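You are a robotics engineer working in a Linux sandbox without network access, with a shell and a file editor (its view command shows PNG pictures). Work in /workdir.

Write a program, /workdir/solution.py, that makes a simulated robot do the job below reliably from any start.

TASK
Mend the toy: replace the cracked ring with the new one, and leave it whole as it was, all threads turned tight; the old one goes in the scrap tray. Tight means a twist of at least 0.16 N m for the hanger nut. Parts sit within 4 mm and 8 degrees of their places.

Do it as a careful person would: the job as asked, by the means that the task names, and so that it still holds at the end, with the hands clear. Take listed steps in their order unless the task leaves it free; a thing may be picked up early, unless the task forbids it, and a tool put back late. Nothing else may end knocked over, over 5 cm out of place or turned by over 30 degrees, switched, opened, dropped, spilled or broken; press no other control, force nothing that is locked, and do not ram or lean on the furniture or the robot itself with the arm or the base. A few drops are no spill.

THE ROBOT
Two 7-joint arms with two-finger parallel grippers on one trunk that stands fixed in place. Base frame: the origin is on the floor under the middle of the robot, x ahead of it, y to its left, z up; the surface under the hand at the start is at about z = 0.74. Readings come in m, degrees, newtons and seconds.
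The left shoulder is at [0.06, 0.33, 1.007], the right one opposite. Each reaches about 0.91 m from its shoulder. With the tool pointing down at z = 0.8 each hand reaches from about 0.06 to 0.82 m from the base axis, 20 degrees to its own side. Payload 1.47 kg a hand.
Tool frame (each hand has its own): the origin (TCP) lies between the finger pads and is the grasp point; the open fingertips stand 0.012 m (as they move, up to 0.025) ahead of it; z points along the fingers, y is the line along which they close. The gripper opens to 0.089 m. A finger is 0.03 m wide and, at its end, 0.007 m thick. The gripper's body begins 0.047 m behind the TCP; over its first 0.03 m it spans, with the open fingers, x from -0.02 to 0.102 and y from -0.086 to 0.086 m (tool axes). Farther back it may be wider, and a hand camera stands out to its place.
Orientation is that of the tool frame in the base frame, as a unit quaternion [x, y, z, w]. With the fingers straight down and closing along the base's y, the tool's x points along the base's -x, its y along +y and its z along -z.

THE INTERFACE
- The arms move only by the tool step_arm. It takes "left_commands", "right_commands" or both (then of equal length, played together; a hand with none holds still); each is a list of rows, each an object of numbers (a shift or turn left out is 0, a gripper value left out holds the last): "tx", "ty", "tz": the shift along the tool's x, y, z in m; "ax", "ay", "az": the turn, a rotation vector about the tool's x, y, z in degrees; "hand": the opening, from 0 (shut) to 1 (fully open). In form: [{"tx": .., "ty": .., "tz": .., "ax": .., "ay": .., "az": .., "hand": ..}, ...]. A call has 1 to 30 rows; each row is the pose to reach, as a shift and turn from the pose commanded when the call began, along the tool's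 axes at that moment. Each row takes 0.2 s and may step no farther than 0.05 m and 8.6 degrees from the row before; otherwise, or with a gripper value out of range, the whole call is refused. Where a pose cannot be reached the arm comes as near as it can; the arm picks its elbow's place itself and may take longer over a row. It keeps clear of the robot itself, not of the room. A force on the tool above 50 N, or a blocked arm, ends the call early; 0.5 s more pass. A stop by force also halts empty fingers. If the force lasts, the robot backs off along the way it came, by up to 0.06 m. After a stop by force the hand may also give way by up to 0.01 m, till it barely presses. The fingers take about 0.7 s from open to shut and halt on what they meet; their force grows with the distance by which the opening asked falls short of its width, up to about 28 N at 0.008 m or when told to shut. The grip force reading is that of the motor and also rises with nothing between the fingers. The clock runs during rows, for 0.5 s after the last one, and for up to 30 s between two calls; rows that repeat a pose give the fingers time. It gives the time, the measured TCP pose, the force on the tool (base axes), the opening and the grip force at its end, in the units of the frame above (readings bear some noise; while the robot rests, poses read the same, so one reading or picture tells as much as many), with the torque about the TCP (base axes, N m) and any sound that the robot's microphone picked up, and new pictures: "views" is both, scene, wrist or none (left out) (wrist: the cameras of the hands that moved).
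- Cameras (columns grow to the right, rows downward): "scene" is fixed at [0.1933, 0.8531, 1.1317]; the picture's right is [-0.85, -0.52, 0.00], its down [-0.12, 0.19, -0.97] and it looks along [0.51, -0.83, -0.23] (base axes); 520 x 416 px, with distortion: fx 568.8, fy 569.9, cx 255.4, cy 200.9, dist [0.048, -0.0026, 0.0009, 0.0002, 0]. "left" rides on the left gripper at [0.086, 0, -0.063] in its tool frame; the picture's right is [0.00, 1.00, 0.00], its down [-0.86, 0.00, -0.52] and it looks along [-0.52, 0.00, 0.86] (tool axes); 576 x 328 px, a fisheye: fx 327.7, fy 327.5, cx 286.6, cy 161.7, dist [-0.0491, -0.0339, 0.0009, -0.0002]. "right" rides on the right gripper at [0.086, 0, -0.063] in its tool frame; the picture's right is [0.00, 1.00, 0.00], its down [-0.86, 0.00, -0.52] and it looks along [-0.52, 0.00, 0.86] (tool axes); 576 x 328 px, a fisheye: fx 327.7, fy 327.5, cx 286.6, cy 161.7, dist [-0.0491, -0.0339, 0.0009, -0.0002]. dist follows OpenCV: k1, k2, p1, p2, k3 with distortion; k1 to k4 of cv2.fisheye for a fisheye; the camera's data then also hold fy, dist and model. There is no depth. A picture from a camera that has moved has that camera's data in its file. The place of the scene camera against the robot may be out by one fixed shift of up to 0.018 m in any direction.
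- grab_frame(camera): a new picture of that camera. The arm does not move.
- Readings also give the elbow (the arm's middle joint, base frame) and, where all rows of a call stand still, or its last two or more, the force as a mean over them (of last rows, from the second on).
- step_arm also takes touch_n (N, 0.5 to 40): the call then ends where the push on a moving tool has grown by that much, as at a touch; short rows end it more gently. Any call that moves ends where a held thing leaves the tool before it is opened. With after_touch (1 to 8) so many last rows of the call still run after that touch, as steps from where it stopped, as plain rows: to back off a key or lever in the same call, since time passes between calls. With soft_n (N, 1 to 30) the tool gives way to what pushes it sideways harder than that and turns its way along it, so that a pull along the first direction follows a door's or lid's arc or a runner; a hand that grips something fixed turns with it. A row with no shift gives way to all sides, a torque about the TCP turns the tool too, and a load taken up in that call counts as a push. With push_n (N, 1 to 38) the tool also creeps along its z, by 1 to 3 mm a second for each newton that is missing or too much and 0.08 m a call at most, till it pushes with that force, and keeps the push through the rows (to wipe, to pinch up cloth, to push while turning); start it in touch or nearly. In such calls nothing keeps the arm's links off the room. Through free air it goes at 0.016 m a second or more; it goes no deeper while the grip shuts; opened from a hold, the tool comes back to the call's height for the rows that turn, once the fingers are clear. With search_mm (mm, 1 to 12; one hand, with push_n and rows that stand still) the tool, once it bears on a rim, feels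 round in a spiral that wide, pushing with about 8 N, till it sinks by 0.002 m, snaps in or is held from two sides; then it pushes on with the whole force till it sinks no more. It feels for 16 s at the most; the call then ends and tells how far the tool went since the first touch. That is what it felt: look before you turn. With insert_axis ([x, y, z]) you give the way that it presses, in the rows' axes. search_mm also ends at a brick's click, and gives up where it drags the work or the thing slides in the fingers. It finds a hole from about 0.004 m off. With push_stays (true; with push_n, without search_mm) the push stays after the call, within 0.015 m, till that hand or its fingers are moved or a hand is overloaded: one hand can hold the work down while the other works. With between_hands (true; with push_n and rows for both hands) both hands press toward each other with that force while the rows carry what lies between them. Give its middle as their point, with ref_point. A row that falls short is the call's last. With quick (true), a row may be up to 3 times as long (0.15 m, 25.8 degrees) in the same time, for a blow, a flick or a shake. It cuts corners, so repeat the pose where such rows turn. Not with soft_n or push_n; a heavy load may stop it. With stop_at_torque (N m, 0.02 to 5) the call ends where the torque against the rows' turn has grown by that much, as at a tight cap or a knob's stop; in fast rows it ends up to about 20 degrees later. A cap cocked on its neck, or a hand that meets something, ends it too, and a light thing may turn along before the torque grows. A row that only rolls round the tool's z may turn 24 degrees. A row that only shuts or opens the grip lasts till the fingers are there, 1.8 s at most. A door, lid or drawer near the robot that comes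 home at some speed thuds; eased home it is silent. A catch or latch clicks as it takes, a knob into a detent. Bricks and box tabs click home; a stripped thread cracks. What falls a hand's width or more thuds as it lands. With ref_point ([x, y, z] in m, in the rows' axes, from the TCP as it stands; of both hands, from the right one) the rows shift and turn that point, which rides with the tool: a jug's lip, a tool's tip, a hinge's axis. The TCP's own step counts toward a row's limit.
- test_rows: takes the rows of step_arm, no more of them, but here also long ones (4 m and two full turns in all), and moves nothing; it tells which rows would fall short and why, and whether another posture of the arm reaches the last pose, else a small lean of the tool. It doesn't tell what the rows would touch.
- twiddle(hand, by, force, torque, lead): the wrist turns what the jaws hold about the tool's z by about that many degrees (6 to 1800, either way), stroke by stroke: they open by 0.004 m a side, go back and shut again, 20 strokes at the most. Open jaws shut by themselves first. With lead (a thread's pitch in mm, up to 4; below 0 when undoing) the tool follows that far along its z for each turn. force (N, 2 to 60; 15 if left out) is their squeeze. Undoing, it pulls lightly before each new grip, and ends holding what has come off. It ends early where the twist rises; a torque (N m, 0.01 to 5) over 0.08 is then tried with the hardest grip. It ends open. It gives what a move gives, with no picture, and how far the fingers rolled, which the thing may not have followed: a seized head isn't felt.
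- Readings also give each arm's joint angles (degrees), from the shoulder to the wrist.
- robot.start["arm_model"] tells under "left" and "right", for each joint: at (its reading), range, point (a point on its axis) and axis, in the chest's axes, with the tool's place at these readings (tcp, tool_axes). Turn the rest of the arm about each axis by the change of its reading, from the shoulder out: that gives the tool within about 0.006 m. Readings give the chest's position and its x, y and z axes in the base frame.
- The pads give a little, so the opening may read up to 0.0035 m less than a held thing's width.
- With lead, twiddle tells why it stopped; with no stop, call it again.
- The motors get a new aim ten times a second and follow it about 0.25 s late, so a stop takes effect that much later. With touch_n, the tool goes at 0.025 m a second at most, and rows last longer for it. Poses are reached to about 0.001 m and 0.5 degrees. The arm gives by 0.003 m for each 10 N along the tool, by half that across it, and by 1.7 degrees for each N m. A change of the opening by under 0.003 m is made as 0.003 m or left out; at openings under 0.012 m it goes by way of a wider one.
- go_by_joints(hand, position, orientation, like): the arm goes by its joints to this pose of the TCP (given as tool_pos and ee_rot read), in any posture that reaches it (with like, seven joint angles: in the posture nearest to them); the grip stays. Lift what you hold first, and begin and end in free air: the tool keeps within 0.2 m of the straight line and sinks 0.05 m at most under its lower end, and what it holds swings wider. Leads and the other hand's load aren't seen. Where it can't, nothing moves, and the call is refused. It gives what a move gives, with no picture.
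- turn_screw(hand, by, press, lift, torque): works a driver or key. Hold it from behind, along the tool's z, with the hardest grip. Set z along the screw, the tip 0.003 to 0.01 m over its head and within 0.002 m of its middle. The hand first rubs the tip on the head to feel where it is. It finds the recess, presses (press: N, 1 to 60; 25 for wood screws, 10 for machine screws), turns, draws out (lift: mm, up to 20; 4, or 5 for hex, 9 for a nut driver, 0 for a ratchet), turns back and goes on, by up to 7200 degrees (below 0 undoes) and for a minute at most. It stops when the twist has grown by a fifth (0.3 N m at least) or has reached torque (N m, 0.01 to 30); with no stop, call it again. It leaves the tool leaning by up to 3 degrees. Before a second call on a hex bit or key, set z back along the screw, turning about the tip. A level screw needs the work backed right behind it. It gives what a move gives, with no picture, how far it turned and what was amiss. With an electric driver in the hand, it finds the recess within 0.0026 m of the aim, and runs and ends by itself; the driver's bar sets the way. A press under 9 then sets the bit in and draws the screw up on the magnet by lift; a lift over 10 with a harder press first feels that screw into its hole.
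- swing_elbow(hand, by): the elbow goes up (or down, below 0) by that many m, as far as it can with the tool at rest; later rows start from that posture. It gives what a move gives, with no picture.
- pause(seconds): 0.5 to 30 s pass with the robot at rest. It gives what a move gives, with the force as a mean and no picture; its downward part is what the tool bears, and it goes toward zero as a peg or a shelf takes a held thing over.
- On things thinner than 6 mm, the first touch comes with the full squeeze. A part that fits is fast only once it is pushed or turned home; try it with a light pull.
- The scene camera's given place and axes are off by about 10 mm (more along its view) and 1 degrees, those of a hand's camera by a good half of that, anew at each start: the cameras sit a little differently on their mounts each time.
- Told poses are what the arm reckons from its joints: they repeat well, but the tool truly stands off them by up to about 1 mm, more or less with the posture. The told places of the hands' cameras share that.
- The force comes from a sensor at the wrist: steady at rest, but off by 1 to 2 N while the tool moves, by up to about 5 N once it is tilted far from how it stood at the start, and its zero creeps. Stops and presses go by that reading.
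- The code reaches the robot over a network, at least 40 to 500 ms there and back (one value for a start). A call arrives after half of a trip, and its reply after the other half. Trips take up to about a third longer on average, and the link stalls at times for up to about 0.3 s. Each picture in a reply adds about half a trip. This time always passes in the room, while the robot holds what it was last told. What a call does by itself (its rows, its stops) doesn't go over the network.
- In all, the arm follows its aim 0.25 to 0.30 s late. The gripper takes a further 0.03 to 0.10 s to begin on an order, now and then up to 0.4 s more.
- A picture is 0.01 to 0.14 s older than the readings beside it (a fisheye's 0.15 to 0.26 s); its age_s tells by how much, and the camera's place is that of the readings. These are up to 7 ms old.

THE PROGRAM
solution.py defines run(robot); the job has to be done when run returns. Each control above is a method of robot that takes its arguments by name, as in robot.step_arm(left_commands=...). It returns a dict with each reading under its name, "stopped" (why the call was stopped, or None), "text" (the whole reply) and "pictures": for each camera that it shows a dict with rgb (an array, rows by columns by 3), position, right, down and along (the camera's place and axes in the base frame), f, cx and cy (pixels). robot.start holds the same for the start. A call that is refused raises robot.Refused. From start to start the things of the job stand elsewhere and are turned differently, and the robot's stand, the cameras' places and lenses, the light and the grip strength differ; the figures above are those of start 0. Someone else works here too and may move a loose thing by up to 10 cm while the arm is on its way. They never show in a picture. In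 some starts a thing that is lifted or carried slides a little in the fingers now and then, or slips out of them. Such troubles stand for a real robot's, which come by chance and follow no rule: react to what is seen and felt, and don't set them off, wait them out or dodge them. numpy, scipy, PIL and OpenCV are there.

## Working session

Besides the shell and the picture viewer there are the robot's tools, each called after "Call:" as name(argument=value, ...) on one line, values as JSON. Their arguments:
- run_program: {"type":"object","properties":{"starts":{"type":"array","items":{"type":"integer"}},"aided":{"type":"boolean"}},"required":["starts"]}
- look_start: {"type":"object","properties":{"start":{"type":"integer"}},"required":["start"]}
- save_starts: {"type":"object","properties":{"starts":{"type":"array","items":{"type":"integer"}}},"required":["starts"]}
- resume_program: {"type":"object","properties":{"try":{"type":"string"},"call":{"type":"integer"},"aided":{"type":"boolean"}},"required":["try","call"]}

Start 0 reads:
time_s: 0.0
left_tool_pos: [0.3834, 0.2592, 1.1053]
left_ee_rot: [0.0, 1.0, 0.0, 0.0]
left_contact_force: [0.0, 0.1, 0.0]
left_torque: [-0.02, 0.0, 0.0]
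left_gripper_width: 0.0888
left_gripper_force: 0.0
left_joint angles: [73.1, -41.3, -39.3, 119.1, -24.8, 94.6, -140.6]
left_elbow: [0.045, 0.4952, 1.2541]
right_tool_pos: [0.3884, -0.0492, 1.0519]
right_ee_rot: [0.001, 1.0, 0.001, 0.0]
right_contact_force: [0.0, -0.1, 0.0]
right_torque: [0.01, 0.0, 0.0]
right_gripper_width: 0.0888
right_gripper_force: 0.1
right_joint angles: [36.9, -9.3, 3.4, 113.0, 0.6, 76.2, -139.9]
right_elbow: [0.062, -0.325, 1.305]
chest position: [0.0001, 0.0001, 1.0071]
chest axes: [[1.0, -0.0002, 0.0], [0.0002, 1.0, 0.0], [0.0, 0.0, 1.0]]
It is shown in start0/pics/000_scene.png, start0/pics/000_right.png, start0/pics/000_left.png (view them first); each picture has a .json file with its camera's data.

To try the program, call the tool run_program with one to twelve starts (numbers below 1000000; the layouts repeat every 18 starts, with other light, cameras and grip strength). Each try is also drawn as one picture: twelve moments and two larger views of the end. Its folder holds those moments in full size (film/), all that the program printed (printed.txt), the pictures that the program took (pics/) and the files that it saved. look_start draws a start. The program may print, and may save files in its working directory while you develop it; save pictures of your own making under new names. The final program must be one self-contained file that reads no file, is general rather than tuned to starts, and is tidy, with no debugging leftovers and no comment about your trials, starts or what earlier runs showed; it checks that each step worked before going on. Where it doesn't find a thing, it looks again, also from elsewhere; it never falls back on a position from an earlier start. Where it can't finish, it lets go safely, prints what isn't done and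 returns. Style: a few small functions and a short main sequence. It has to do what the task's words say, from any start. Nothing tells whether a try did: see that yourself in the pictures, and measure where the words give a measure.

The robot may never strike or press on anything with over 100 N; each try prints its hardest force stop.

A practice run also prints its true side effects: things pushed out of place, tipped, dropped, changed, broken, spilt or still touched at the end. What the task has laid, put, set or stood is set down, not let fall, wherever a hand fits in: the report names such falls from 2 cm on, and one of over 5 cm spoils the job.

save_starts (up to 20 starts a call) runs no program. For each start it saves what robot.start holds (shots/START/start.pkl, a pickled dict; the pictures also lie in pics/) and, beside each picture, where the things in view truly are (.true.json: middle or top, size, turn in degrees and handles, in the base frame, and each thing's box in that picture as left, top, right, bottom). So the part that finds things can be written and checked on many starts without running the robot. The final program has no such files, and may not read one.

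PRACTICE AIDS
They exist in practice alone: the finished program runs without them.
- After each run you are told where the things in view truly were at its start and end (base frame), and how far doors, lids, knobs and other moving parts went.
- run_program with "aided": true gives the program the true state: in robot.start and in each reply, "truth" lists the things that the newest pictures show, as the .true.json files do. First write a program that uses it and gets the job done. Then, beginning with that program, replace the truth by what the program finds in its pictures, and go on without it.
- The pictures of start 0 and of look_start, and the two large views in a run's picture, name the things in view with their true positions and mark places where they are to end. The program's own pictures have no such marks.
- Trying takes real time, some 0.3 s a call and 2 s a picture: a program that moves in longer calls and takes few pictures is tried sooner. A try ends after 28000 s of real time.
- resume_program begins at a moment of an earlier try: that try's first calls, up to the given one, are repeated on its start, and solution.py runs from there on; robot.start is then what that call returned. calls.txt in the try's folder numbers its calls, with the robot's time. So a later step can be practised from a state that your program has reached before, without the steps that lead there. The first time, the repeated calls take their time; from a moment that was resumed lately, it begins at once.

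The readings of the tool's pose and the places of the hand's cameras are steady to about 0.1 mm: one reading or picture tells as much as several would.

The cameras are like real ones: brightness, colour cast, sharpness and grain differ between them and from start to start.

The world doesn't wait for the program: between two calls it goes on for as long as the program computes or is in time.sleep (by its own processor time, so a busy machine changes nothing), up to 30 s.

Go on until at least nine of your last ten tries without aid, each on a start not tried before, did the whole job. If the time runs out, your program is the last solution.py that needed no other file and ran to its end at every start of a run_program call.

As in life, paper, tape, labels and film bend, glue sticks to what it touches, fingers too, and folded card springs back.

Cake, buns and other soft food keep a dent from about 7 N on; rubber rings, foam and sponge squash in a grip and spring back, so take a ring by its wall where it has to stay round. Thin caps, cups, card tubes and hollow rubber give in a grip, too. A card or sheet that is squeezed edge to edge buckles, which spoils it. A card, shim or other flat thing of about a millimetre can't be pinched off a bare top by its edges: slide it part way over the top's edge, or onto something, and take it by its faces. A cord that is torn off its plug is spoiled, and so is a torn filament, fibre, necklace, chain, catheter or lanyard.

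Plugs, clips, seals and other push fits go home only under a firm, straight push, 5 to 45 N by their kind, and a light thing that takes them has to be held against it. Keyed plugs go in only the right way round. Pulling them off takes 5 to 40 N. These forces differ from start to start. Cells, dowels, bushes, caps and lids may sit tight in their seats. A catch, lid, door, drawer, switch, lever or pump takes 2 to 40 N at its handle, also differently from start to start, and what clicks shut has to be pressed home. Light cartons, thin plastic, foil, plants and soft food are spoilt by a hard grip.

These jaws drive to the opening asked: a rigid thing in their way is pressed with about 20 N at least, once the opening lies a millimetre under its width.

```bash
cd /workdir; ls -laR . | head -50; cat start0/pics/*.json; nproc; python3 -V
```

```text
.:
total 16
drwxr-xr-x  4 agent agent 4096 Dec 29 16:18 .
drwxr-xr-x 22 root  root  4096 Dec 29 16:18 ..
drwxr-xr-x  2 agent agent 4096 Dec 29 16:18 pics
drwxr-xr-x  3 agent agent 4096 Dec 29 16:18 start0

./pics:
total 8
drwxr-xr-x 2 agent agent 4096 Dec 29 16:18 .
drwxr-xr-x 4 agent agent 4096 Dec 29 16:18 ..

./start0:
total 12
drwxr-xr-x 3 agent agent 4096 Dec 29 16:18 .
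drwxr-xr-x 4 agent agent 4096 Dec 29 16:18 ..
drwxr-xr-x 2 agent agent 4096 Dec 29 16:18 pics

./start0/pics:
total 908
drwxr-xr-x 2 agent agent   4096 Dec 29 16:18 .
drwxr-xr-x 3 agent agent   4096 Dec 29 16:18 ..
-rw-r--r-- 1 agent agent    274 Jan  1  1970 000_left.json
-rw-r--r-- 1 agent agent 292502 Jan  1  1970 000_left.png
-rw-r--r-- 1 agent agent    272 Jan  1  1970 000_right.json
-rw-r--r-- 1 agent agent 253564 Jan  1  1970 000_right.png
-rw-r--r-- 1 agent agent    275 Jan  1  1970 000_scene.json
-rw-r--r-- 1 agent agent 356996 Jan  1  1970 000_scene.png
{"position": [0.2971, 0.2599, 1.1686], "right": [0.0012, 1.0, 0.0003], "down": [0.8554, -0.0012, 0.5181], "along": [0.5181, -0.0004, -0.8554], "f": 327.7, "cx": 286.6, "cy": 161.7, "fy": 327.5, "dist": [-0.0491, -0.0339, 0.0009, -0.0002], "model": "fisheye", "age_s": 0.179}{"position": [0.3033, -0.0494, 1.1148], "right": [0.003, 1.0, 0.0013], "down": [0.8553, -0.0033, 0.518], "along": [0.518, -0.0005, -0.8553], "f": 327.7, "cx": 286.6, "cy": 161.7, "fy": 327.5, "dist": [-0.0491, -0.0339, 0.0009, -0.0002], "model": "fisheye", "age_s": 0.152}{"position": [0.1933, 0.8531, 1.1317], "right": [-0.855, -0.5186, 0.0], "down": [-0.1172, 0.1933, -0.9741], "along": [0.5052, -0.8329, -0.2261], "f": 568.8, "cx": 255.4, "cy": 200.9, "fy": 569.9, "dist": [0.048, -0.0026, 0.0009, 0.0002, 0], "model": "radial", "age_s": 0.089}2
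Python 3.13.15
```

View /workdir/start0/pics/000_scene.png

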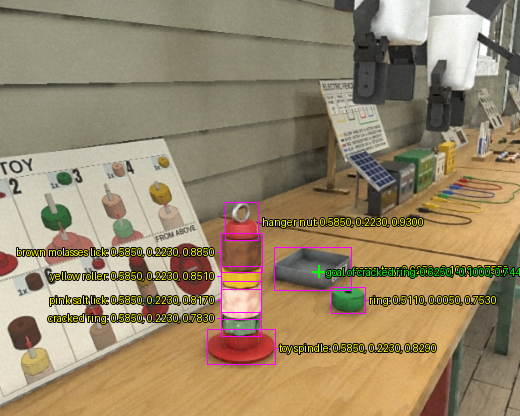

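View /workdir/start0/pics/000_right.png

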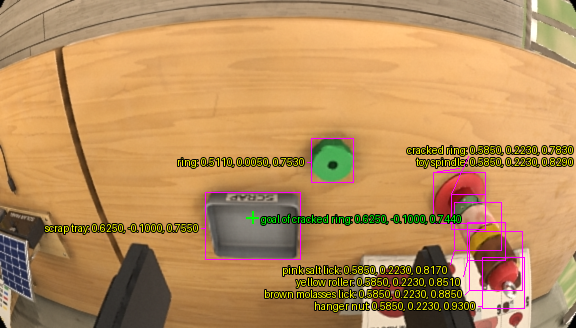

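View /workdir/start0/pics/000_left.png

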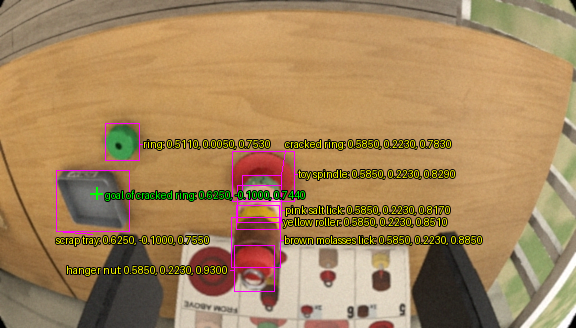

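Call:
save_starts(starts=[0,1,2,3,4,5,6,7,8,9,10,11,12,13,14,15,16,17])

```text
shots/0: start.pkl, pics/000_scene.true.json, pics/000_right.true.json, pics/000_left.true.json
shots/1: start.pkl, pics/000_scene.true.json, pics/000_right.true.json, pics/000_left.true.json
shots/2: start.pkl, pics/000_scene.true.json, pics/000_right.true.json, pics/000_left.true.json
shots/3: start.pkl, pics/000_scene.true.json, pics/000_right.true.json, pics/000_left.true.json
shots/4: start.pkl, pics/000_scene.true.json, pics/000_right.true.json, pics/000_left.true.json
shots/5: start.pkl, pics/000_scene.true.json, pics/000_right.true.json, pics/000_left.true.json
shots/6: start.pkl, pics/000_scene.true.json, pics/000_right.true.json, pics/000_left.true.json
shots/7: start.pkl, pics/000_scene.true.json, pics/000_right.true.json, pics/000_left.true.json
shots/8: start.pkl, pics/000_scene.true.json, pics/000_right.true.json, pics/000_left.true.json
shots/9: start.pkl, pics/000_scene.true.json, pics/000_right.true.json, pics/000_left.true.json
shots/10: start.pkl, pics/000_scene.true.json, pics/000_right.true.json, pics/000_left.true.json
shots/11: start.pkl, pics/000_scene.true.json, pics/000_right.true.json, pics/000_left.true.json
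shots/12: start.pkl, pics/000_scene.true.json, pics/000_right.true.json, pics/000_left.true.json
shots/13: start.pkl, pics/000_scene.true.json, pics/000_right.true.json, pics/000_left.true.json
shots/14: start.pkl, pics/000_scene.true.json, pics/000_right.true.json, pics/000_left.true.json
shots/15: start.pkl, pics/000_scene.true.json, pics/000_right.true.json, pics/000_left.true.json
shots/16: start.pkl, pics/000_scene.true.json, pics/000_right.true.json, pics/000_left.true.json
shots/17: start.pkl, pics/000_scene.true.json, pics/000_right.true.json, pics/000_left.true.json
```

```bash
cd /workdir; ls -R shots/0; cat shots/0/pics/000_left.true.json; echo; python3 -c "
import pickle
d=pickle.load(open('shots/0/start.pkl','rb'))
for k,v in d.items():
    if k=='pictures':
        for c,p in v.items(): print(c,{a:(b if a!='rgb' else b.shape) for a,b in p.items()})
    else: print(k,':',v)
"
```

```text
shots/0:
pics
start.pkl

shots/0/pics:
000_left.json
000_left.png
000_left.true.json
000_right.json
000_right.png
000_right.true.json
000_scene.json
000_scene.png
000_scene.true.json
{"time_s": 0.0, "things": [{"name": "toy spindle", "centre": [0.585, 0.223, 0.829], "size": [0.096, 0.096, 0.178], "yaw": -107.0, "tilt": 0, "foot_top_z": [0.74, 0.918], "box": [232, 151, 294, 201]}, {"name": "ring", "centre": [0.511, 0.005, 0.753], "size": [0.055, 0.055, 0.026], "yaw": -67.0, "tilt": 0, "foot_top_z": [0.74, 0.766], "box": [105, 123, 139, 160]}, {"name": "pink salt lick", "centre": [0.585, 0.223, 0.817], "size": [0.056, 0.056, 0.042], "yaw": -107.0, "tilt": 0, "foot_top_z": [0.796, 0.838], "box": [237, 185, 281, 222]}, {"name": "yellow roller", "centre": [0.585, 0.223, 0.851], "size": [0.055, 0.055, 0.026], "yaw": -107.0, "tilt": 0, "foot_top_z": [0.838, 0.864], "box": [236, 205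, 279, 229]}, {"name": "brown molasses lick", "centre": [0.585, 0.223, 0.885], "size": [0.056, 0.056, 0.042], "yaw": -107.0, "tilt": 0, "foot_top_z": [0.864, 0.906], "box": [231, 217, 280, 267]}, {"name": "hanger nut", "centre": [0.585, 0.223, 0.93], "size": [0.044, 0.044, 0.046], "yaw": -107.0, "tilt": 0, "foot_top_z": [0.906, 0.953], "box": [234, 245, 274, 291]}, {"name": "cracked ring", "centre": [0.585, 0.223, 0.783], "size": [0.055, 0.055, 0.026], "yaw": -107.0, "tilt": 0, "foot_top_z": [0.77, 0.796], "box": [242, 175, 281, 198]}, {"name": "toy scrap", "top": [0.625, -0.1, 0.744], "size": [0.124, 0.104], "yaw": -90.0}, {"name": "scrap tray", "centre": [0.625, -0.1, 0.755], "size": [0.13, 0.11, 0.03], "yaw": -90.0, "tilt": 0, "foot_top_z": [0.74, 0.77], "box": [56, 170, 129, 231]}]}
stopped : None
text : time_s: 0.0
left_tool_pos: [0.3834, 0.2592, 1.1053]
left_ee_rot: [0.0, 1.0, 0.0, 0.0]
left_contact_force: [0.0, 0.1, 0.0]
left_torque: [-0.02, 0.0, 0.0]
left_gripper_width: 0.0888
left_gripper_force: 0.0
left_joint angles: [73.1, -41.3, -39.3, 119.1, -24.8, 94.6, -140.6]
left_elbow: [0.045, 0.4952, 1.2541]
right_tool_pos: [0.3884, -0.0492, 1.0519]
right_ee_rot: [0.001, 1.0, 0.001, 0.0]
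right_contact_force: [0.0, -0.1, 0.0]
right_torque: [0.01, 0.0, 0.0]
right_gripper_width: 0.0888
right_gripper_force: 0.1
right_joint angles: [36.9, -9.3, 3.4, 113.0, 0.6, 76.2, -139.9]
right_elbow: [0.062, -0.325, 1.305]
chest position: [0.0001, 0.0001, 1.0071]
chest axes: [[1.0, -0.0002, 0.0], [0.0002, 1.0, 0.0], [0.0, 0.0, 1.0]]
time_s : 0.0
left_tool_pos : [0.3834, 0.2592, 1.1053]
left_ee_rot : [0.0, 1.0, 0.0, 0.0]
left_contact_force : [0.0, 0.1, 0.0]
left_torque : [-0.02, 0.0, 0.0]
left_gripper_width : 0.0888
left_gripper_force : 0.0
left_joint angles : [73.1, -41.3, -39.3, 119.1, -24.8, 94.6, -140.6]
left_elbow : [0.045, 0.4952, 1.2541]
right_tool_pos : [0.3884, -0.0492, 1.0519]
right_ee_rot : [0.001, 1.0, 0.001, 0.0]
right_contact_force : [0.0, -0.1, 0.0]
right_torque : [0.01, 0.0, 0.0]
right_gripper_width : 0.0888
right_gripper_force : 0.1
right_joint angles : [36.9, -9.3, 3.4, 113.0, 0.6, 76.2, -139.9]
right_elbow : [0.062, -0.325, 1.305]
chest position : [0.0001, 0.0001, 1.0071]
chest axes : [[1.0, -0.0002, 0.0], [0.0002, 1.0, 0.0], [0.0, 0.0, 1.0]]
scene {'position': array([0.1933, 0.8531, 1.1317]), 'right': array([-0.855 , -0.5186,  0.    ]), 'down': array([-0.1172,  0.1933, -0.9741]), 'along': array([ 0.5052, -0.8329, -0.2261]), 'f': 568.8, 'cx': 255.4, 'cy': 200.9, 'fy': 569.9, 'dist': array([ 0.048 , -0.0026,  0.0009,  0.0002,  0.    ]), 'model': 'radial', 'age_s': 0.089, 'rgb': (416, 520, 3)}
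right {'position': array([ 0.3033, -0.0494,  1.1148]), 'right': array([0.003 , 1.    , 0.0013]), 'down': array([ 0.8553, -0.0033,  0.518 ]), 'along': array([ 5.180e-01, -5.000e-04, -8.553e-01]), 'f': 327.7, 'cx': 286.6, 'cy': 161.7, 'fy': 327.5, 'dist': array([-0.0491, -0.0339,  0.0009, -0.0002]), 'model': 'fisheye', 'age_s': 0.152, 'rgb': (328, 576, 3)}
left {'position': array([0.2971, 0.2599, 1.1686]), 'right': array([1.2e-03, 1.0e+00, 3.0e-04]), 'down': array([ 0.8554, -0.0012,  0.5181]), 'along': array([ 5.181e-01, -4.000e-04, -8.554e-01]), 'f': 327.7, 'cx': 286.6, 'cy': 161.7, 'fy': 327.5, 'dist': array([-0.0491, -0.0339,  0.0009, -0.0002]), 'model': 'fisheye', 'age_s': 0.179, 'rgb': (328, 576, 3)}
arm_model : {'left': {'at': [73.13, -41.26, -39.28, 119.07, -24.8, 94.64, -140.59], 'range': [[-175.0, 175.0], [-116.0, 118.0], [-175.0, 175.0], [-3.0, 181.0], [-175.0, 175.0], [-95.0, 178.0], [-175.0, 175.0]], 'point': [[0.06, 0.33, 0.0], [0.06, 0.33, 0.0], [0.0039, 0.5149, 0.2203], [0.0446, 0.4953, 0.2471], [0.3246, 0.3073, 0.3449], [0.3246, 0.3073, 0.3449], [0.3834, 0.2591, 0.2479]], 'axis': [[0.0, 0.0, -1.0], [0.957, 0.2902, 0.0], [0.1914, -0.6311, -0.7517], [0.6026, 0.6801, -0.4175], [-0.7701, 0.6327, -0.0809], [0.6348, 0.7727, 0.0006], [-0.0005, -0.0004, 1.0]], 'slides': [False, False, False, False, False, False, False], 'tcp': [0.3834, 0.2592, 0.0981], 'tool_axes': [[-1.0, -0.0002, -0.0005], [-0.0002, 1.0, 0.0004], [0.0005, 0.0004, -1.0]]}, 'right': {'at': [36.86, -9.25, 3.35, 112.96, 0.61, 76.19, -139.89], 'range': [[-175.0, 175.0], [-116.0, 118.0], [-175.0, 175.0], [-3.0, 181.0], [-175.0, 175.0], [-95.0, 178.0], [-175.0, 175.0]], 'point': [[0.06, -0.33, 0.0], [0.06, -0.33, 0.0], [0.0223, -0.3583, 0.2892], [0.0619, -0.3248, 0.2976], [0.3302, -0.0983, 0.2917], [0.3302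, -0.0983, 0.2917], [0.3884, -0.0493, 0.1948]], 'axis': [[0.0, 0.0, 1.0], [-0.5999, 0.8001, 0.0], [-0.1286, -0.0964, 0.987], [-0.645, 0.7641, -0.0094], [0.7438, 0.625, -0.2372], [-0.6431, 0.7657, 0.0009], [0.0006, 0.0017, -1.0]], 'slides': [False, False, False, False, False, False, False], 'tcp': [0.3885, -0.049, 0.045], 'tool_axes': [[-1.0, 0.0014, -0.0006], [0.0014, 1.0, 0.0017], [0.0006, 0.0017, -1.0]]}}
```

```bash
cd /workdir; mkdir -p my; python3 -c "
from PIL import Image
for cam,(w,h),nc in (('scene',(520,416),3),('left',(576,328),3),('right',(576,328),3)):
  for part in range(2):
    M=Image.new('RGB',(w*3,h*3))
    for i in range(9):
        M.paste(Image.open(f'shots/{part*9+i}/pics/000_{cam}.png'),((i%3)*w,(i//3)*h))
    M.save(f'my/m_{cam}{part}.png')
"
```

```text
(no output)
```

View /workdir/my/m_scene0.png

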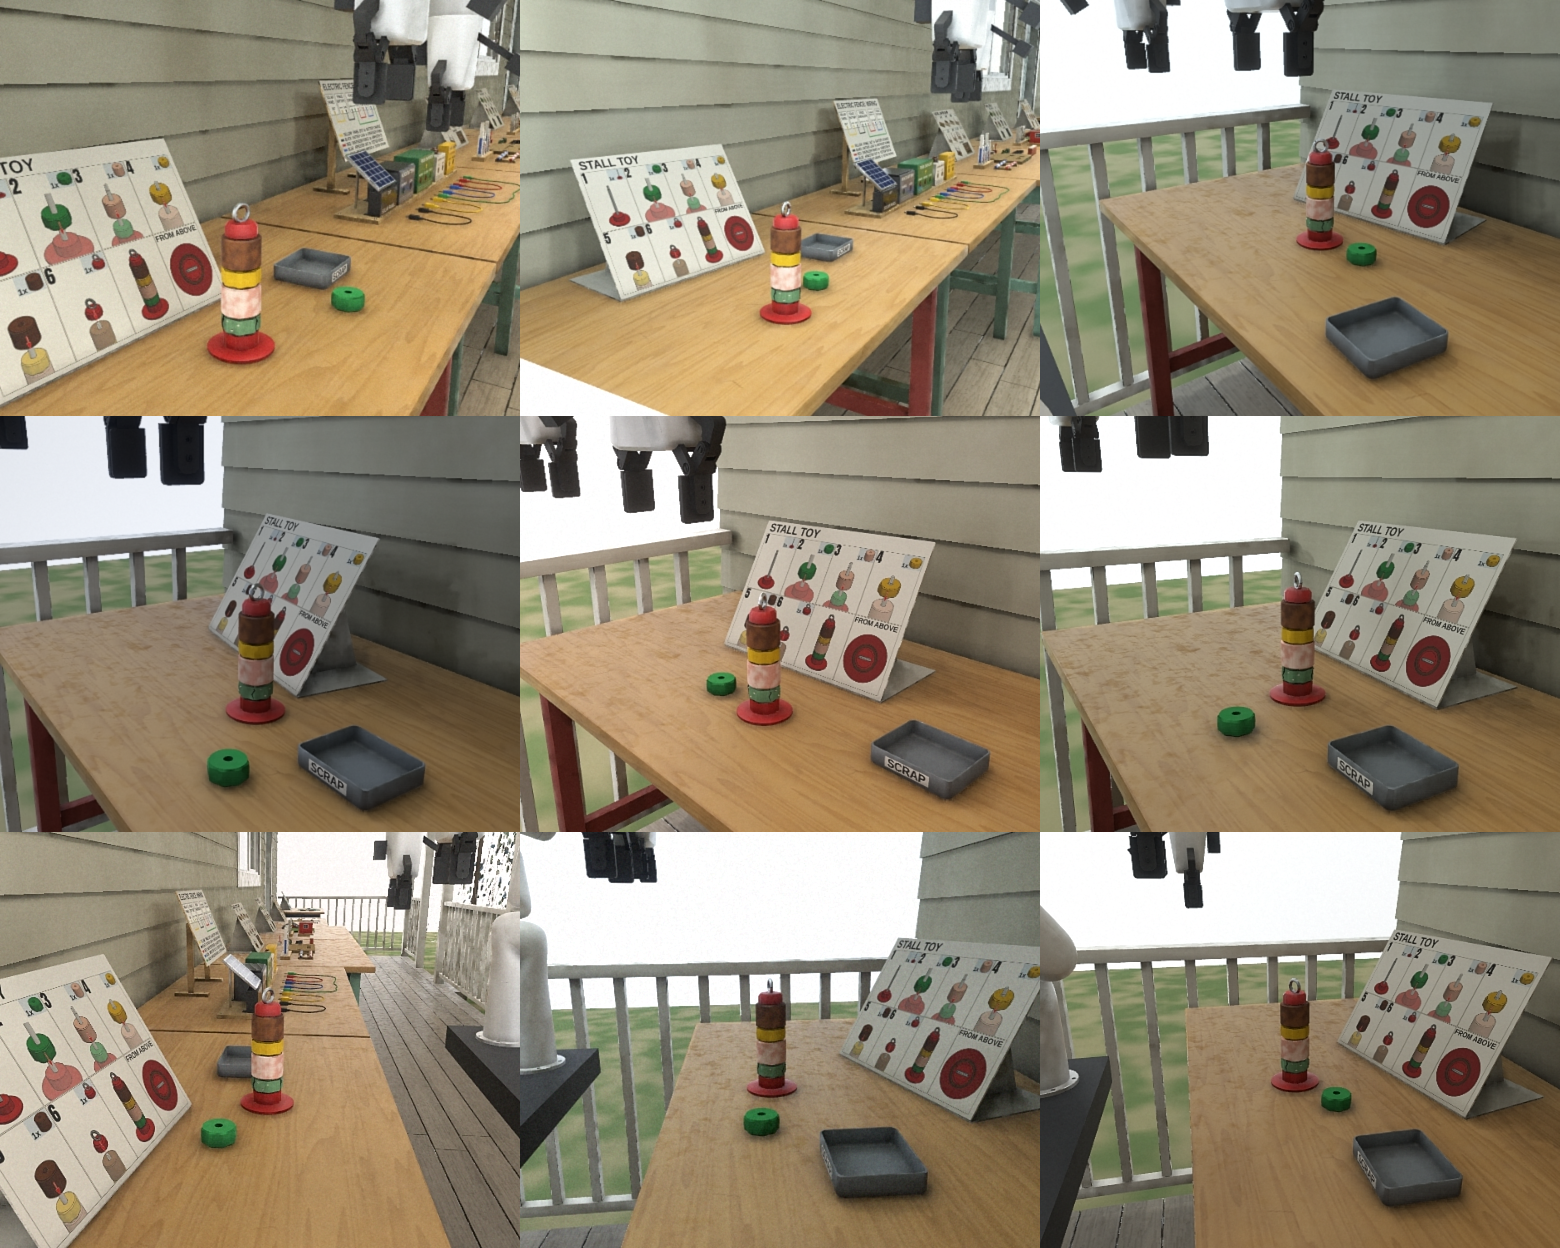

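View /workdir/my/m_scene1.png

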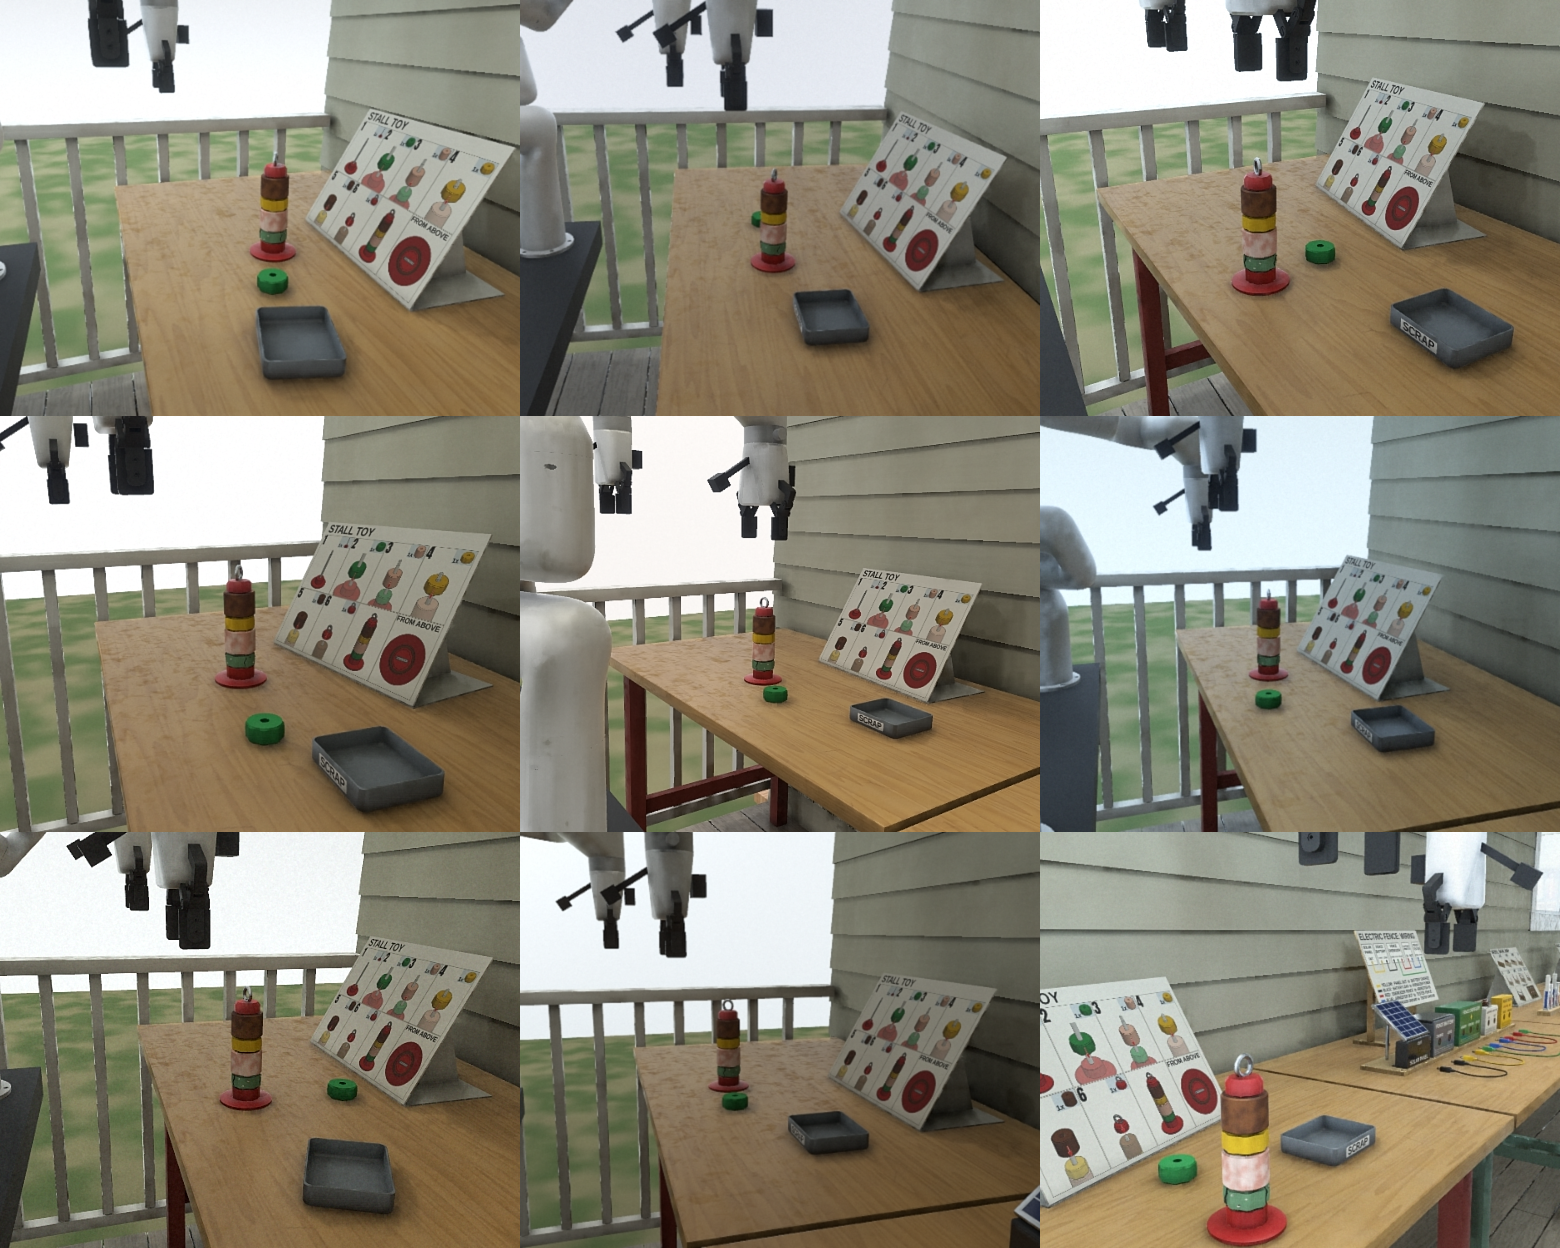

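```bash
cd /workdir; python3 -c "
import json,pickle
for s in range(18):
    T={}
    for c in ('scene','left','right'):
        for t in json.load(open(f'shots/{s}/pics/000_{c}.true.json'))['things']:
            T.setdefault(t['name'],t)
    d=pickle.load(open(f'shots/{s}/start.pkl','rb'))
    print(s,d['left_tool_pos'],d['right_tool_pos'],d['pictures']['scene']['position'],d['chest position'])
    sp=T['toy spindle']
    st=sorted([t for t in T.values() if 'centre' in t and abs(t['centre'][0]-sp['centre'][0])<.003 and abs(t['centre'][1]-sp['centre'][1])<.003],key=lambda t:t['foot_top_z'][0])
    print('   ',sp['centre'],sp['size'],sp['yaw'],[(t['name'],t['size'][0],t['foot_top_z'], t['yaw']-sp['yaw']) for t in st])
    print('   ',[(t['name'],t['centre'],t['size'],t['yaw']) for t in T.values() if t not in st and 'centre' in t])
"
```

```text
0 [0.3834, 0.2592, 1.1053] [0.3884, -0.0492, 1.0519] [0.1933 0.8531 1.1317] [0.0001, 0.0001, 1.0071]
    [0.585, 0.223, 0.829] [0.096, 0.096, 0.178] -107.0 [('toy spindle', 0.096, [0.74, 0.918], 0.0), ('cracked ring', 0.055, [0.77, 0.796], 0.0), ('pink salt lick', 0.056, [0.796, 0.838], 0.0), ('yellow roller', 0.055, [0.838, 0.864], 0.0), ('brown molasses lick', 0.056, [0.864, 0.906], 0.0), ('hanger nut', 0.044, [0.906, 0.953], 0.0)]
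    [('ring', [0.511, 0.005, 0.753], [0.055, 0.055, 0.026], -67.0), ('scrap tray', [0.625, -0.1, 0.755], [0.13, 0.11, 0.03], -90.0)]
1 [0.3149, 0.2324, 1.1562] [0.3776, -0.1039, 1.1341] [0.0893 1.048  1.1615] [0.0001, 0.0001, 1.0069]
    [0.607, 0.185, 0.829] [0.096, 0.096, 0.178] -87.0 [('toy spindle', 0.096, [0.74, 0.918], 0.0), ('cracked ring', 0.055, [0.77, 0.796], 0.0), ('pink salt lick', 0.056, [0.796, 0.838], 0.0), ('yellow roller', 0.055, [0.838, 0.864], 0.0), ('brown molasses lick', 0.056, [0.864, 0.906], 0.0), ('hanger nut', 0.044, [0.906, 0.953], 0.0)]
    [('ring', [0.628, 0.026, 0.753], [0.055, 0.055, 0.026], 129.0)]
2 [0.3724, 0.2751, 1.1009] [0.3882, -0.0532, 1.1158] [ 0.0968 -0.5118  1.1517] [0.0, 0.0, 1.007]
    [0.679, 0.232, 0.829] [0.096, 0.096, 0.178] -37.0 [('toy spindle', 0.096, [0.74, 0.918], 0.0), ('cracked ring', 0.055, [0.77, 0.796], 0.0), ('pink salt lick', 0.056, [0.796, 0.838], 0.0), ('yellow roller', 0.055, [0.838, 0.864], 0.0), ('brown molasses lick', 0.056, [0.864, 0.906], 0.0), ('hanger nut', 0.044, [0.906, 0.953], 0.0)]
    [('ring', [0.685, 0.115, 0.753], [0.055, 0.055, 0.026], 99.0), ('scrap tray', [0.534, -0.096, 0.755], [0.13, 0.11, 0.03], 173.0)]
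3 [0.3566, 0.2948, 1.1537] [0.3791, -0.0983, 1.1338] [ 0.1861 -0.5106  1.1591] [0.0, -0.0, 1.007]
    [0.667, 0.176, 0.829] [0.096, 0.096, 0.178] -173.0 [('toy spindle', 0.096, [0.74, 0.918], 0.0), ('cracked ring', 0.055, [0.77, 0.796], 0.0), ('pink salt lick', 0.056, [0.796, 0.838], 0.0), ('yellow roller', 0.055, [0.838, 0.864], 0.0), ('brown molasses lick', 0.056, [0.864, 0.906], 0.0), ('hanger nut', 0.044, [0.906, 0.953], 0.0)]
    [('ring', [0.53, 0.039, 0.753], [0.055, 0.055, 0.026], 133.0)]
4 [0.3676, 0.1353, 1.1366] [0.3742, -0.117, 1.1347] [ 0.0921 -0.5677  1.2056] [-0.0001, 0.0, 1.007]
    [0.663, 0.081, 0.829] [0.096, 0.096, 0.178] -151.0 [('toy spindle', 0.096, [0.74, 0.918], 0.0), ('cracked ring', 0.055, [0.77, 0.796], 0.0), ('pink salt lick', 0.056, [0.796, 0.838], 0.0), ('yellow roller', 0.055, [0.838, 0.864], 0.0), ('brown molasses lick', 0.056, [0.864, 0.906], 0.0), ('hanger nut', 0.044, [0.906, 0.953], 0.0)]
    [('ring', [0.663, 0.202, 0.753], [0.055, 0.055, 0.026], -164.0)]
5 [0.349, 0.1771, 1.1173] [0.3715, -0.1239, 1.1306] [ 0.201  -0.6427  1.1211] [0.0, -0.0001, 1.007]
    [0.657, 0.129, 0.829] [0.096, 0.096, 0.178] -100.0 [('toy spindle', 0.096, [0.74, 0.918], 0.0), ('cracked ring', 0.055, [0.77, 0.796], 0.0), ('pink salt lick', 0.056, [0.796, 0.838], 0.0), ('yellow roller', 0.055, [0.838, 0.864], 0.0), ('brown molasses lick', 0.056, [0.864, 0.906], 0.0), ('hanger nut', 0.044, [0.906, 0.953], 0.0)]
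    [('ring', [0.513, 0.063, 0.753], [0.055, 0.055, 0.026], -66.0)]
6 [0.3462, 0.1841, 1.1318] [0.3714, -0.1241, 1.0841] [0.5476 1.0238 1.1316] [-0.0001, 0.0002, 1.007]
    [0.616, 0.139, 0.829] [0.096, 0.096, 0.178] -125.0 [('toy spindle', 0.096, [0.74, 0.918], 0.0), ('cracked ring', 0.055, [0.77, 0.796], 0.0), ('pink salt lick', 0.056, [0.796, 0.838], 0.0), ('yellow roller', 0.055, [0.838, 0.864], 0.0), ('brown molasses lick', 0.056, [0.864, 0.906], 0.0), ('hanger nut', 0.044, [0.906, 0.953], 0.0)]
    [('ring', [0.679, 0.288, 0.753], [0.055, 0.055, 0.026], -112.0)]
7 [0.3541, 0.1666, 1.1356] [0.3672, -0.1358, 1.1186] [ 0.516  -0.7724  1.0738] [-0.0002, -0.0001, 1.0069]
    [0.572, 0.119, 0.829] [0.096, 0.096, 0.178] -82.0 [('toy spindle', 0.096, [0.74, 0.918], 0.0), ('cracked ring', 0.055, [0.77, 0.796], 0.0), ('pink salt lick', 0.056, [0.796, 0.838], 0.0), ('yellow roller', 0.055, [0.838, 0.864], 0.0), ('brown molasses lick', 0.056, [0.864, 0.906], 0.0), ('hanger nut', 0.044, [0.906, 0.953], 0.0)]
    [('ring', [0.543, -0.061, 0.753], [0.055, 0.055, 0.026], -44.0)]
8 [0.3699, 0.3416, 1.0898] [0.317, -0.0426, 1.1516] [ 0.349  -0.6303  1.159 ] [0.0001, -0.0001, 1.007]
    [0.543, 0.232, 0.829] [0.096, 0.096, 0.178] -59.0 [('toy spindle', 0.096, [0.74, 0.918], 0.0), ('cracked ring', 0.055, [0.77, 0.796], 0.0), ('pink salt lick', 0.056, [0.796, 0.838], 0.0), ('yellow roller', 0.055, [0.838, 0.864], 0.0), ('brown molasses lick', 0.056, [0.864, 0.906], 0.0), ('hanger nut', 0.044, [0.906, 0.953], 0.0)]
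    [('ring', [0.594, 0.117, 0.753], [0.055, 0.055, 0.026], -3.0)]
9 [0.4415, 0.4815, 1.0599] [0.3172, -0.0456, 1.1454] [ 0.3051 -0.5396  1.1562] [0.0, -0.0001, 1.007]
    [0.623, 0.278, 0.829] [0.096, 0.096, 0.178] -116.0 [('toy spindle', 0.096, [0.74, 0.918], 0.0), ('cracked ring', 0.055, [0.77, 0.796], 0.0), ('pink salt lick', 0.056, [0.796, 0.838], 0.0), ('yellow roller', 0.055, [0.838, 0.864], 0.0), ('brown molasses lick', 0.056, [0.864, 0.906], 0.0), ('hanger nut', 0.044, [0.906, 0.953], 0.0)]
    [('ring', [0.572, 0.141, 0.753], [0.055, 0.055, 0.026], -159.0)]
10 [0.3676, 0.2816, 1.1212] [0.4575, -0.0692, 1.1484] [ 0.4068 -0.9015  1.3115] [0.0001, -0.0002, 1.007]
    [0.558, 0.191, 0.829] [0.096, 0.096, 0.178] -115.0 [('toy spindle', 0.096, [0.74, 0.918], 0.0), ('cracked ring', 0.055, [0.77, 0.796], 0.0), ('pink salt lick', 0.056, [0.796, 0.838], 0.0), ('yellow roller', 0.055, [0.838, 0.864], 0.0), ('brown molasses lick', 0.056, [0.864, 0.906], 0.0), ('hanger nut', 0.044, [0.906, 0.953], 0.0)]
    [('ring', [0.56, 0.403, 0.753], [0.055, 0.055, 0.026], 97.0), ('scrap tray', [0.625, -0.05, 0.755], [0.13, 0.11, 0.03], -90.0)]
11 [0.3838, 0.2585, 1.1182] [0.377, -0.1036, 1.1145] [ 0.0943 -0.6346  1.1818] [-0.0, -0.0, 1.0072]
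    [0.468, 0.118, 0.829] [0.096, 0.096, 0.178] -98.0 [('toy spindle', 0.096, [0.74, 0.918], 0.0), ('cracked ring', 0.055, [0.77, 0.796], 0.0), ('pink salt lick', 0.056, [0.796, 0.838], 0.0), ('yellow roller', 0.055, [0.838, 0.864], 0.0), ('brown molasses lick', 0.056, [0.864, 0.906], 0.0), ('hanger nut', 0.044, [0.906, 0.953], 0.0)]
    [('ring', [0.602, 0.146, 0.753], [0.055, 0.055, 0.026], -3.0), ('scrap tray', [0.625, -0.15, 0.755], [0.13, 0.11, 0.03], -90.0)]
12 [0.3879, 0.4407, 1.0703] [0.4633, -0.0039, 1.0891] [ 0.4082 -0.5834  1.1013] [0.0001, -0.0001, 1.0068]
    [0.672, 0.322, 0.829] [0.096, 0.096, 0.178] -129.0 [('toy spindle', 0.096, [0.74, 0.918], 0.0), ('cracked ring', 0.055, [0.77, 0.796], 0.0), ('pink salt lick', 0.056, [0.796, 0.838], 0.0), ('yellow roller', 0.055, [0.838, 0.864], 0.0), ('brown molasses lick', 0.056, [0.864, 0.906], 0.0), ('hanger nut', 0.044, [0.906, 0.953], 0.0)]
    [('ring', [0.635, 0.09, 0.753], [0.055, 0.055, 0.026], -114.0), ('scrap tray', [0.725, -0.05, 0.755], [0.13, 0.11, 0.03], -90.0)]
13 [0.3222, 0.2231, 1.1555] [0.4794, -0.1003, 1.1173] [-0.0799 -0.9557  1.1381] [0.0001, 0.0, 1.007]
    [0.678, 0.191, 0.829] [0.096, 0.096, 0.178] -79.0 [('toy spindle', 0.096, [0.74, 0.918], 0.0), ('cracked ring', 0.055, [0.77, 0.796], 0.0), ('pink salt lick', 0.056, [0.796, 0.838], 0.0), ('yellow roller', 0.055, [0.838, 0.864], 0.0), ('brown molasses lick', 0.056, [0.864, 0.906], 0.0), ('hanger nut', 0.044, [0.906, 0.953], 0.0)]
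    [('ring', [0.616, 0.047, 0.753], [0.055, 0.055, 0.026], 45.0)]
14 [0.4101, 0.3421, 1.0518] [0.3862, -0.0639, 1.1548] [ 0.1941 -1.0391  1.1831] [-0.0, -0.0, 1.0071]
    [0.551, 0.247, 0.829] [0.096, 0.096, 0.178] -99.0 [('toy spindle', 0.096, [0.74, 0.918], 0.0), ('cracked ring', 0.055, [0.77, 0.796], 0.0), ('pink salt lick', 0.056, [0.796, 0.838], 0.0), ('yellow roller', 0.055, [0.838, 0.864], 0.0), ('brown molasses lick', 0.056, [0.864, 0.906], 0.0), ('hanger nut', 0.044, [0.906, 0.953], 0.0)]
    [('ring', [0.499, 0.056, 0.753], [0.055, 0.055, 0.026], 125.0)]
15 [0.3592, 0.2922, 1.0857] [0.3807, -0.0895, 1.0662] [ 0.2857 -0.6791  1.1259] [0.0003, -0.0, 1.0071]
    [0.532, 0.185, 0.829] [0.096, 0.096, 0.178] -80.0 [('toy spindle', 0.096, [0.74, 0.918], 0.0), ('cracked ring', 0.055, [0.77, 0.796], 0.0), ('pink salt lick', 0.056, [0.796, 0.838], 0.0), ('yellow roller', 0.055, [0.838, 0.864], 0.0), ('brown molasses lick', 0.056, [0.864, 0.906], 0.0), ('hanger nut', 0.044, [0.906, 0.953], 0.0)]
    [('ring', [0.714, 0.162, 0.753], [0.055, 0.055, 0.026], -25.0), ('scrap tray', [0.586, -0.117, 0.755], [0.13, 0.11, 0.03], -115.0)]
16 [0.3738, 0.3742, 1.081] [0.4625, -0.0098, 1.0794] [ 0.3454 -0.9409  1.1157] [-0.0001, -0.0002, 1.0071]
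    [0.628, 0.337, 0.829] [0.096, 0.096, 0.178] -43.0 [('toy spindle', 0.096, [0.74, 0.918], 0.0), ('cracked ring', 0.055, [0.77, 0.796], 0.0), ('pink salt lick', 0.056, [0.796, 0.838], 0.0), ('yellow roller', 0.055, [0.838, 0.864], 0.0), ('brown molasses lick', 0.056, [0.864, 0.906], 0.0), ('hanger nut', 0.044, [0.906, 0.953], 0.0)]
    [('ring', [0.608, 0.179, 0.753], [0.055, 0.055, 0.026], -15.0), ('scrap tray', [0.725, -0.05, 0.755], [0.13, 0.11, 0.03], -90.0)]
17 [0.3387, 0.315, 1.1499] [0.3903, -0.0316, 1.0717] [0.0944 0.7179 1.0869] [0.0001, -0.0002, 1.007]
    [0.524, 0.246, 0.829] [0.096, 0.096, 0.178] -91.0 [('toy spindle', 0.096, [0.74, 0.918], 0.0), ('cracked ring', 0.055, [0.77, 0.796], 0.0), ('pink salt lick', 0.056, [0.796, 0.838], 0.0), ('yellow roller', 0.055, [0.838, 0.864], 0.0), ('brown molasses lick', 0.056, [0.864, 0.906], 0.0), ('hanger nut', 0.044, [0.906, 0.953], 0.0)]
    [('ring', [0.697, 0.2, 0.753], [0.055, 0.055, 0.026], 129.0), ('scrap tray', [0.582, -0.023, 0.755], [0.13, 0.11, 0.03], -90.0)]
```

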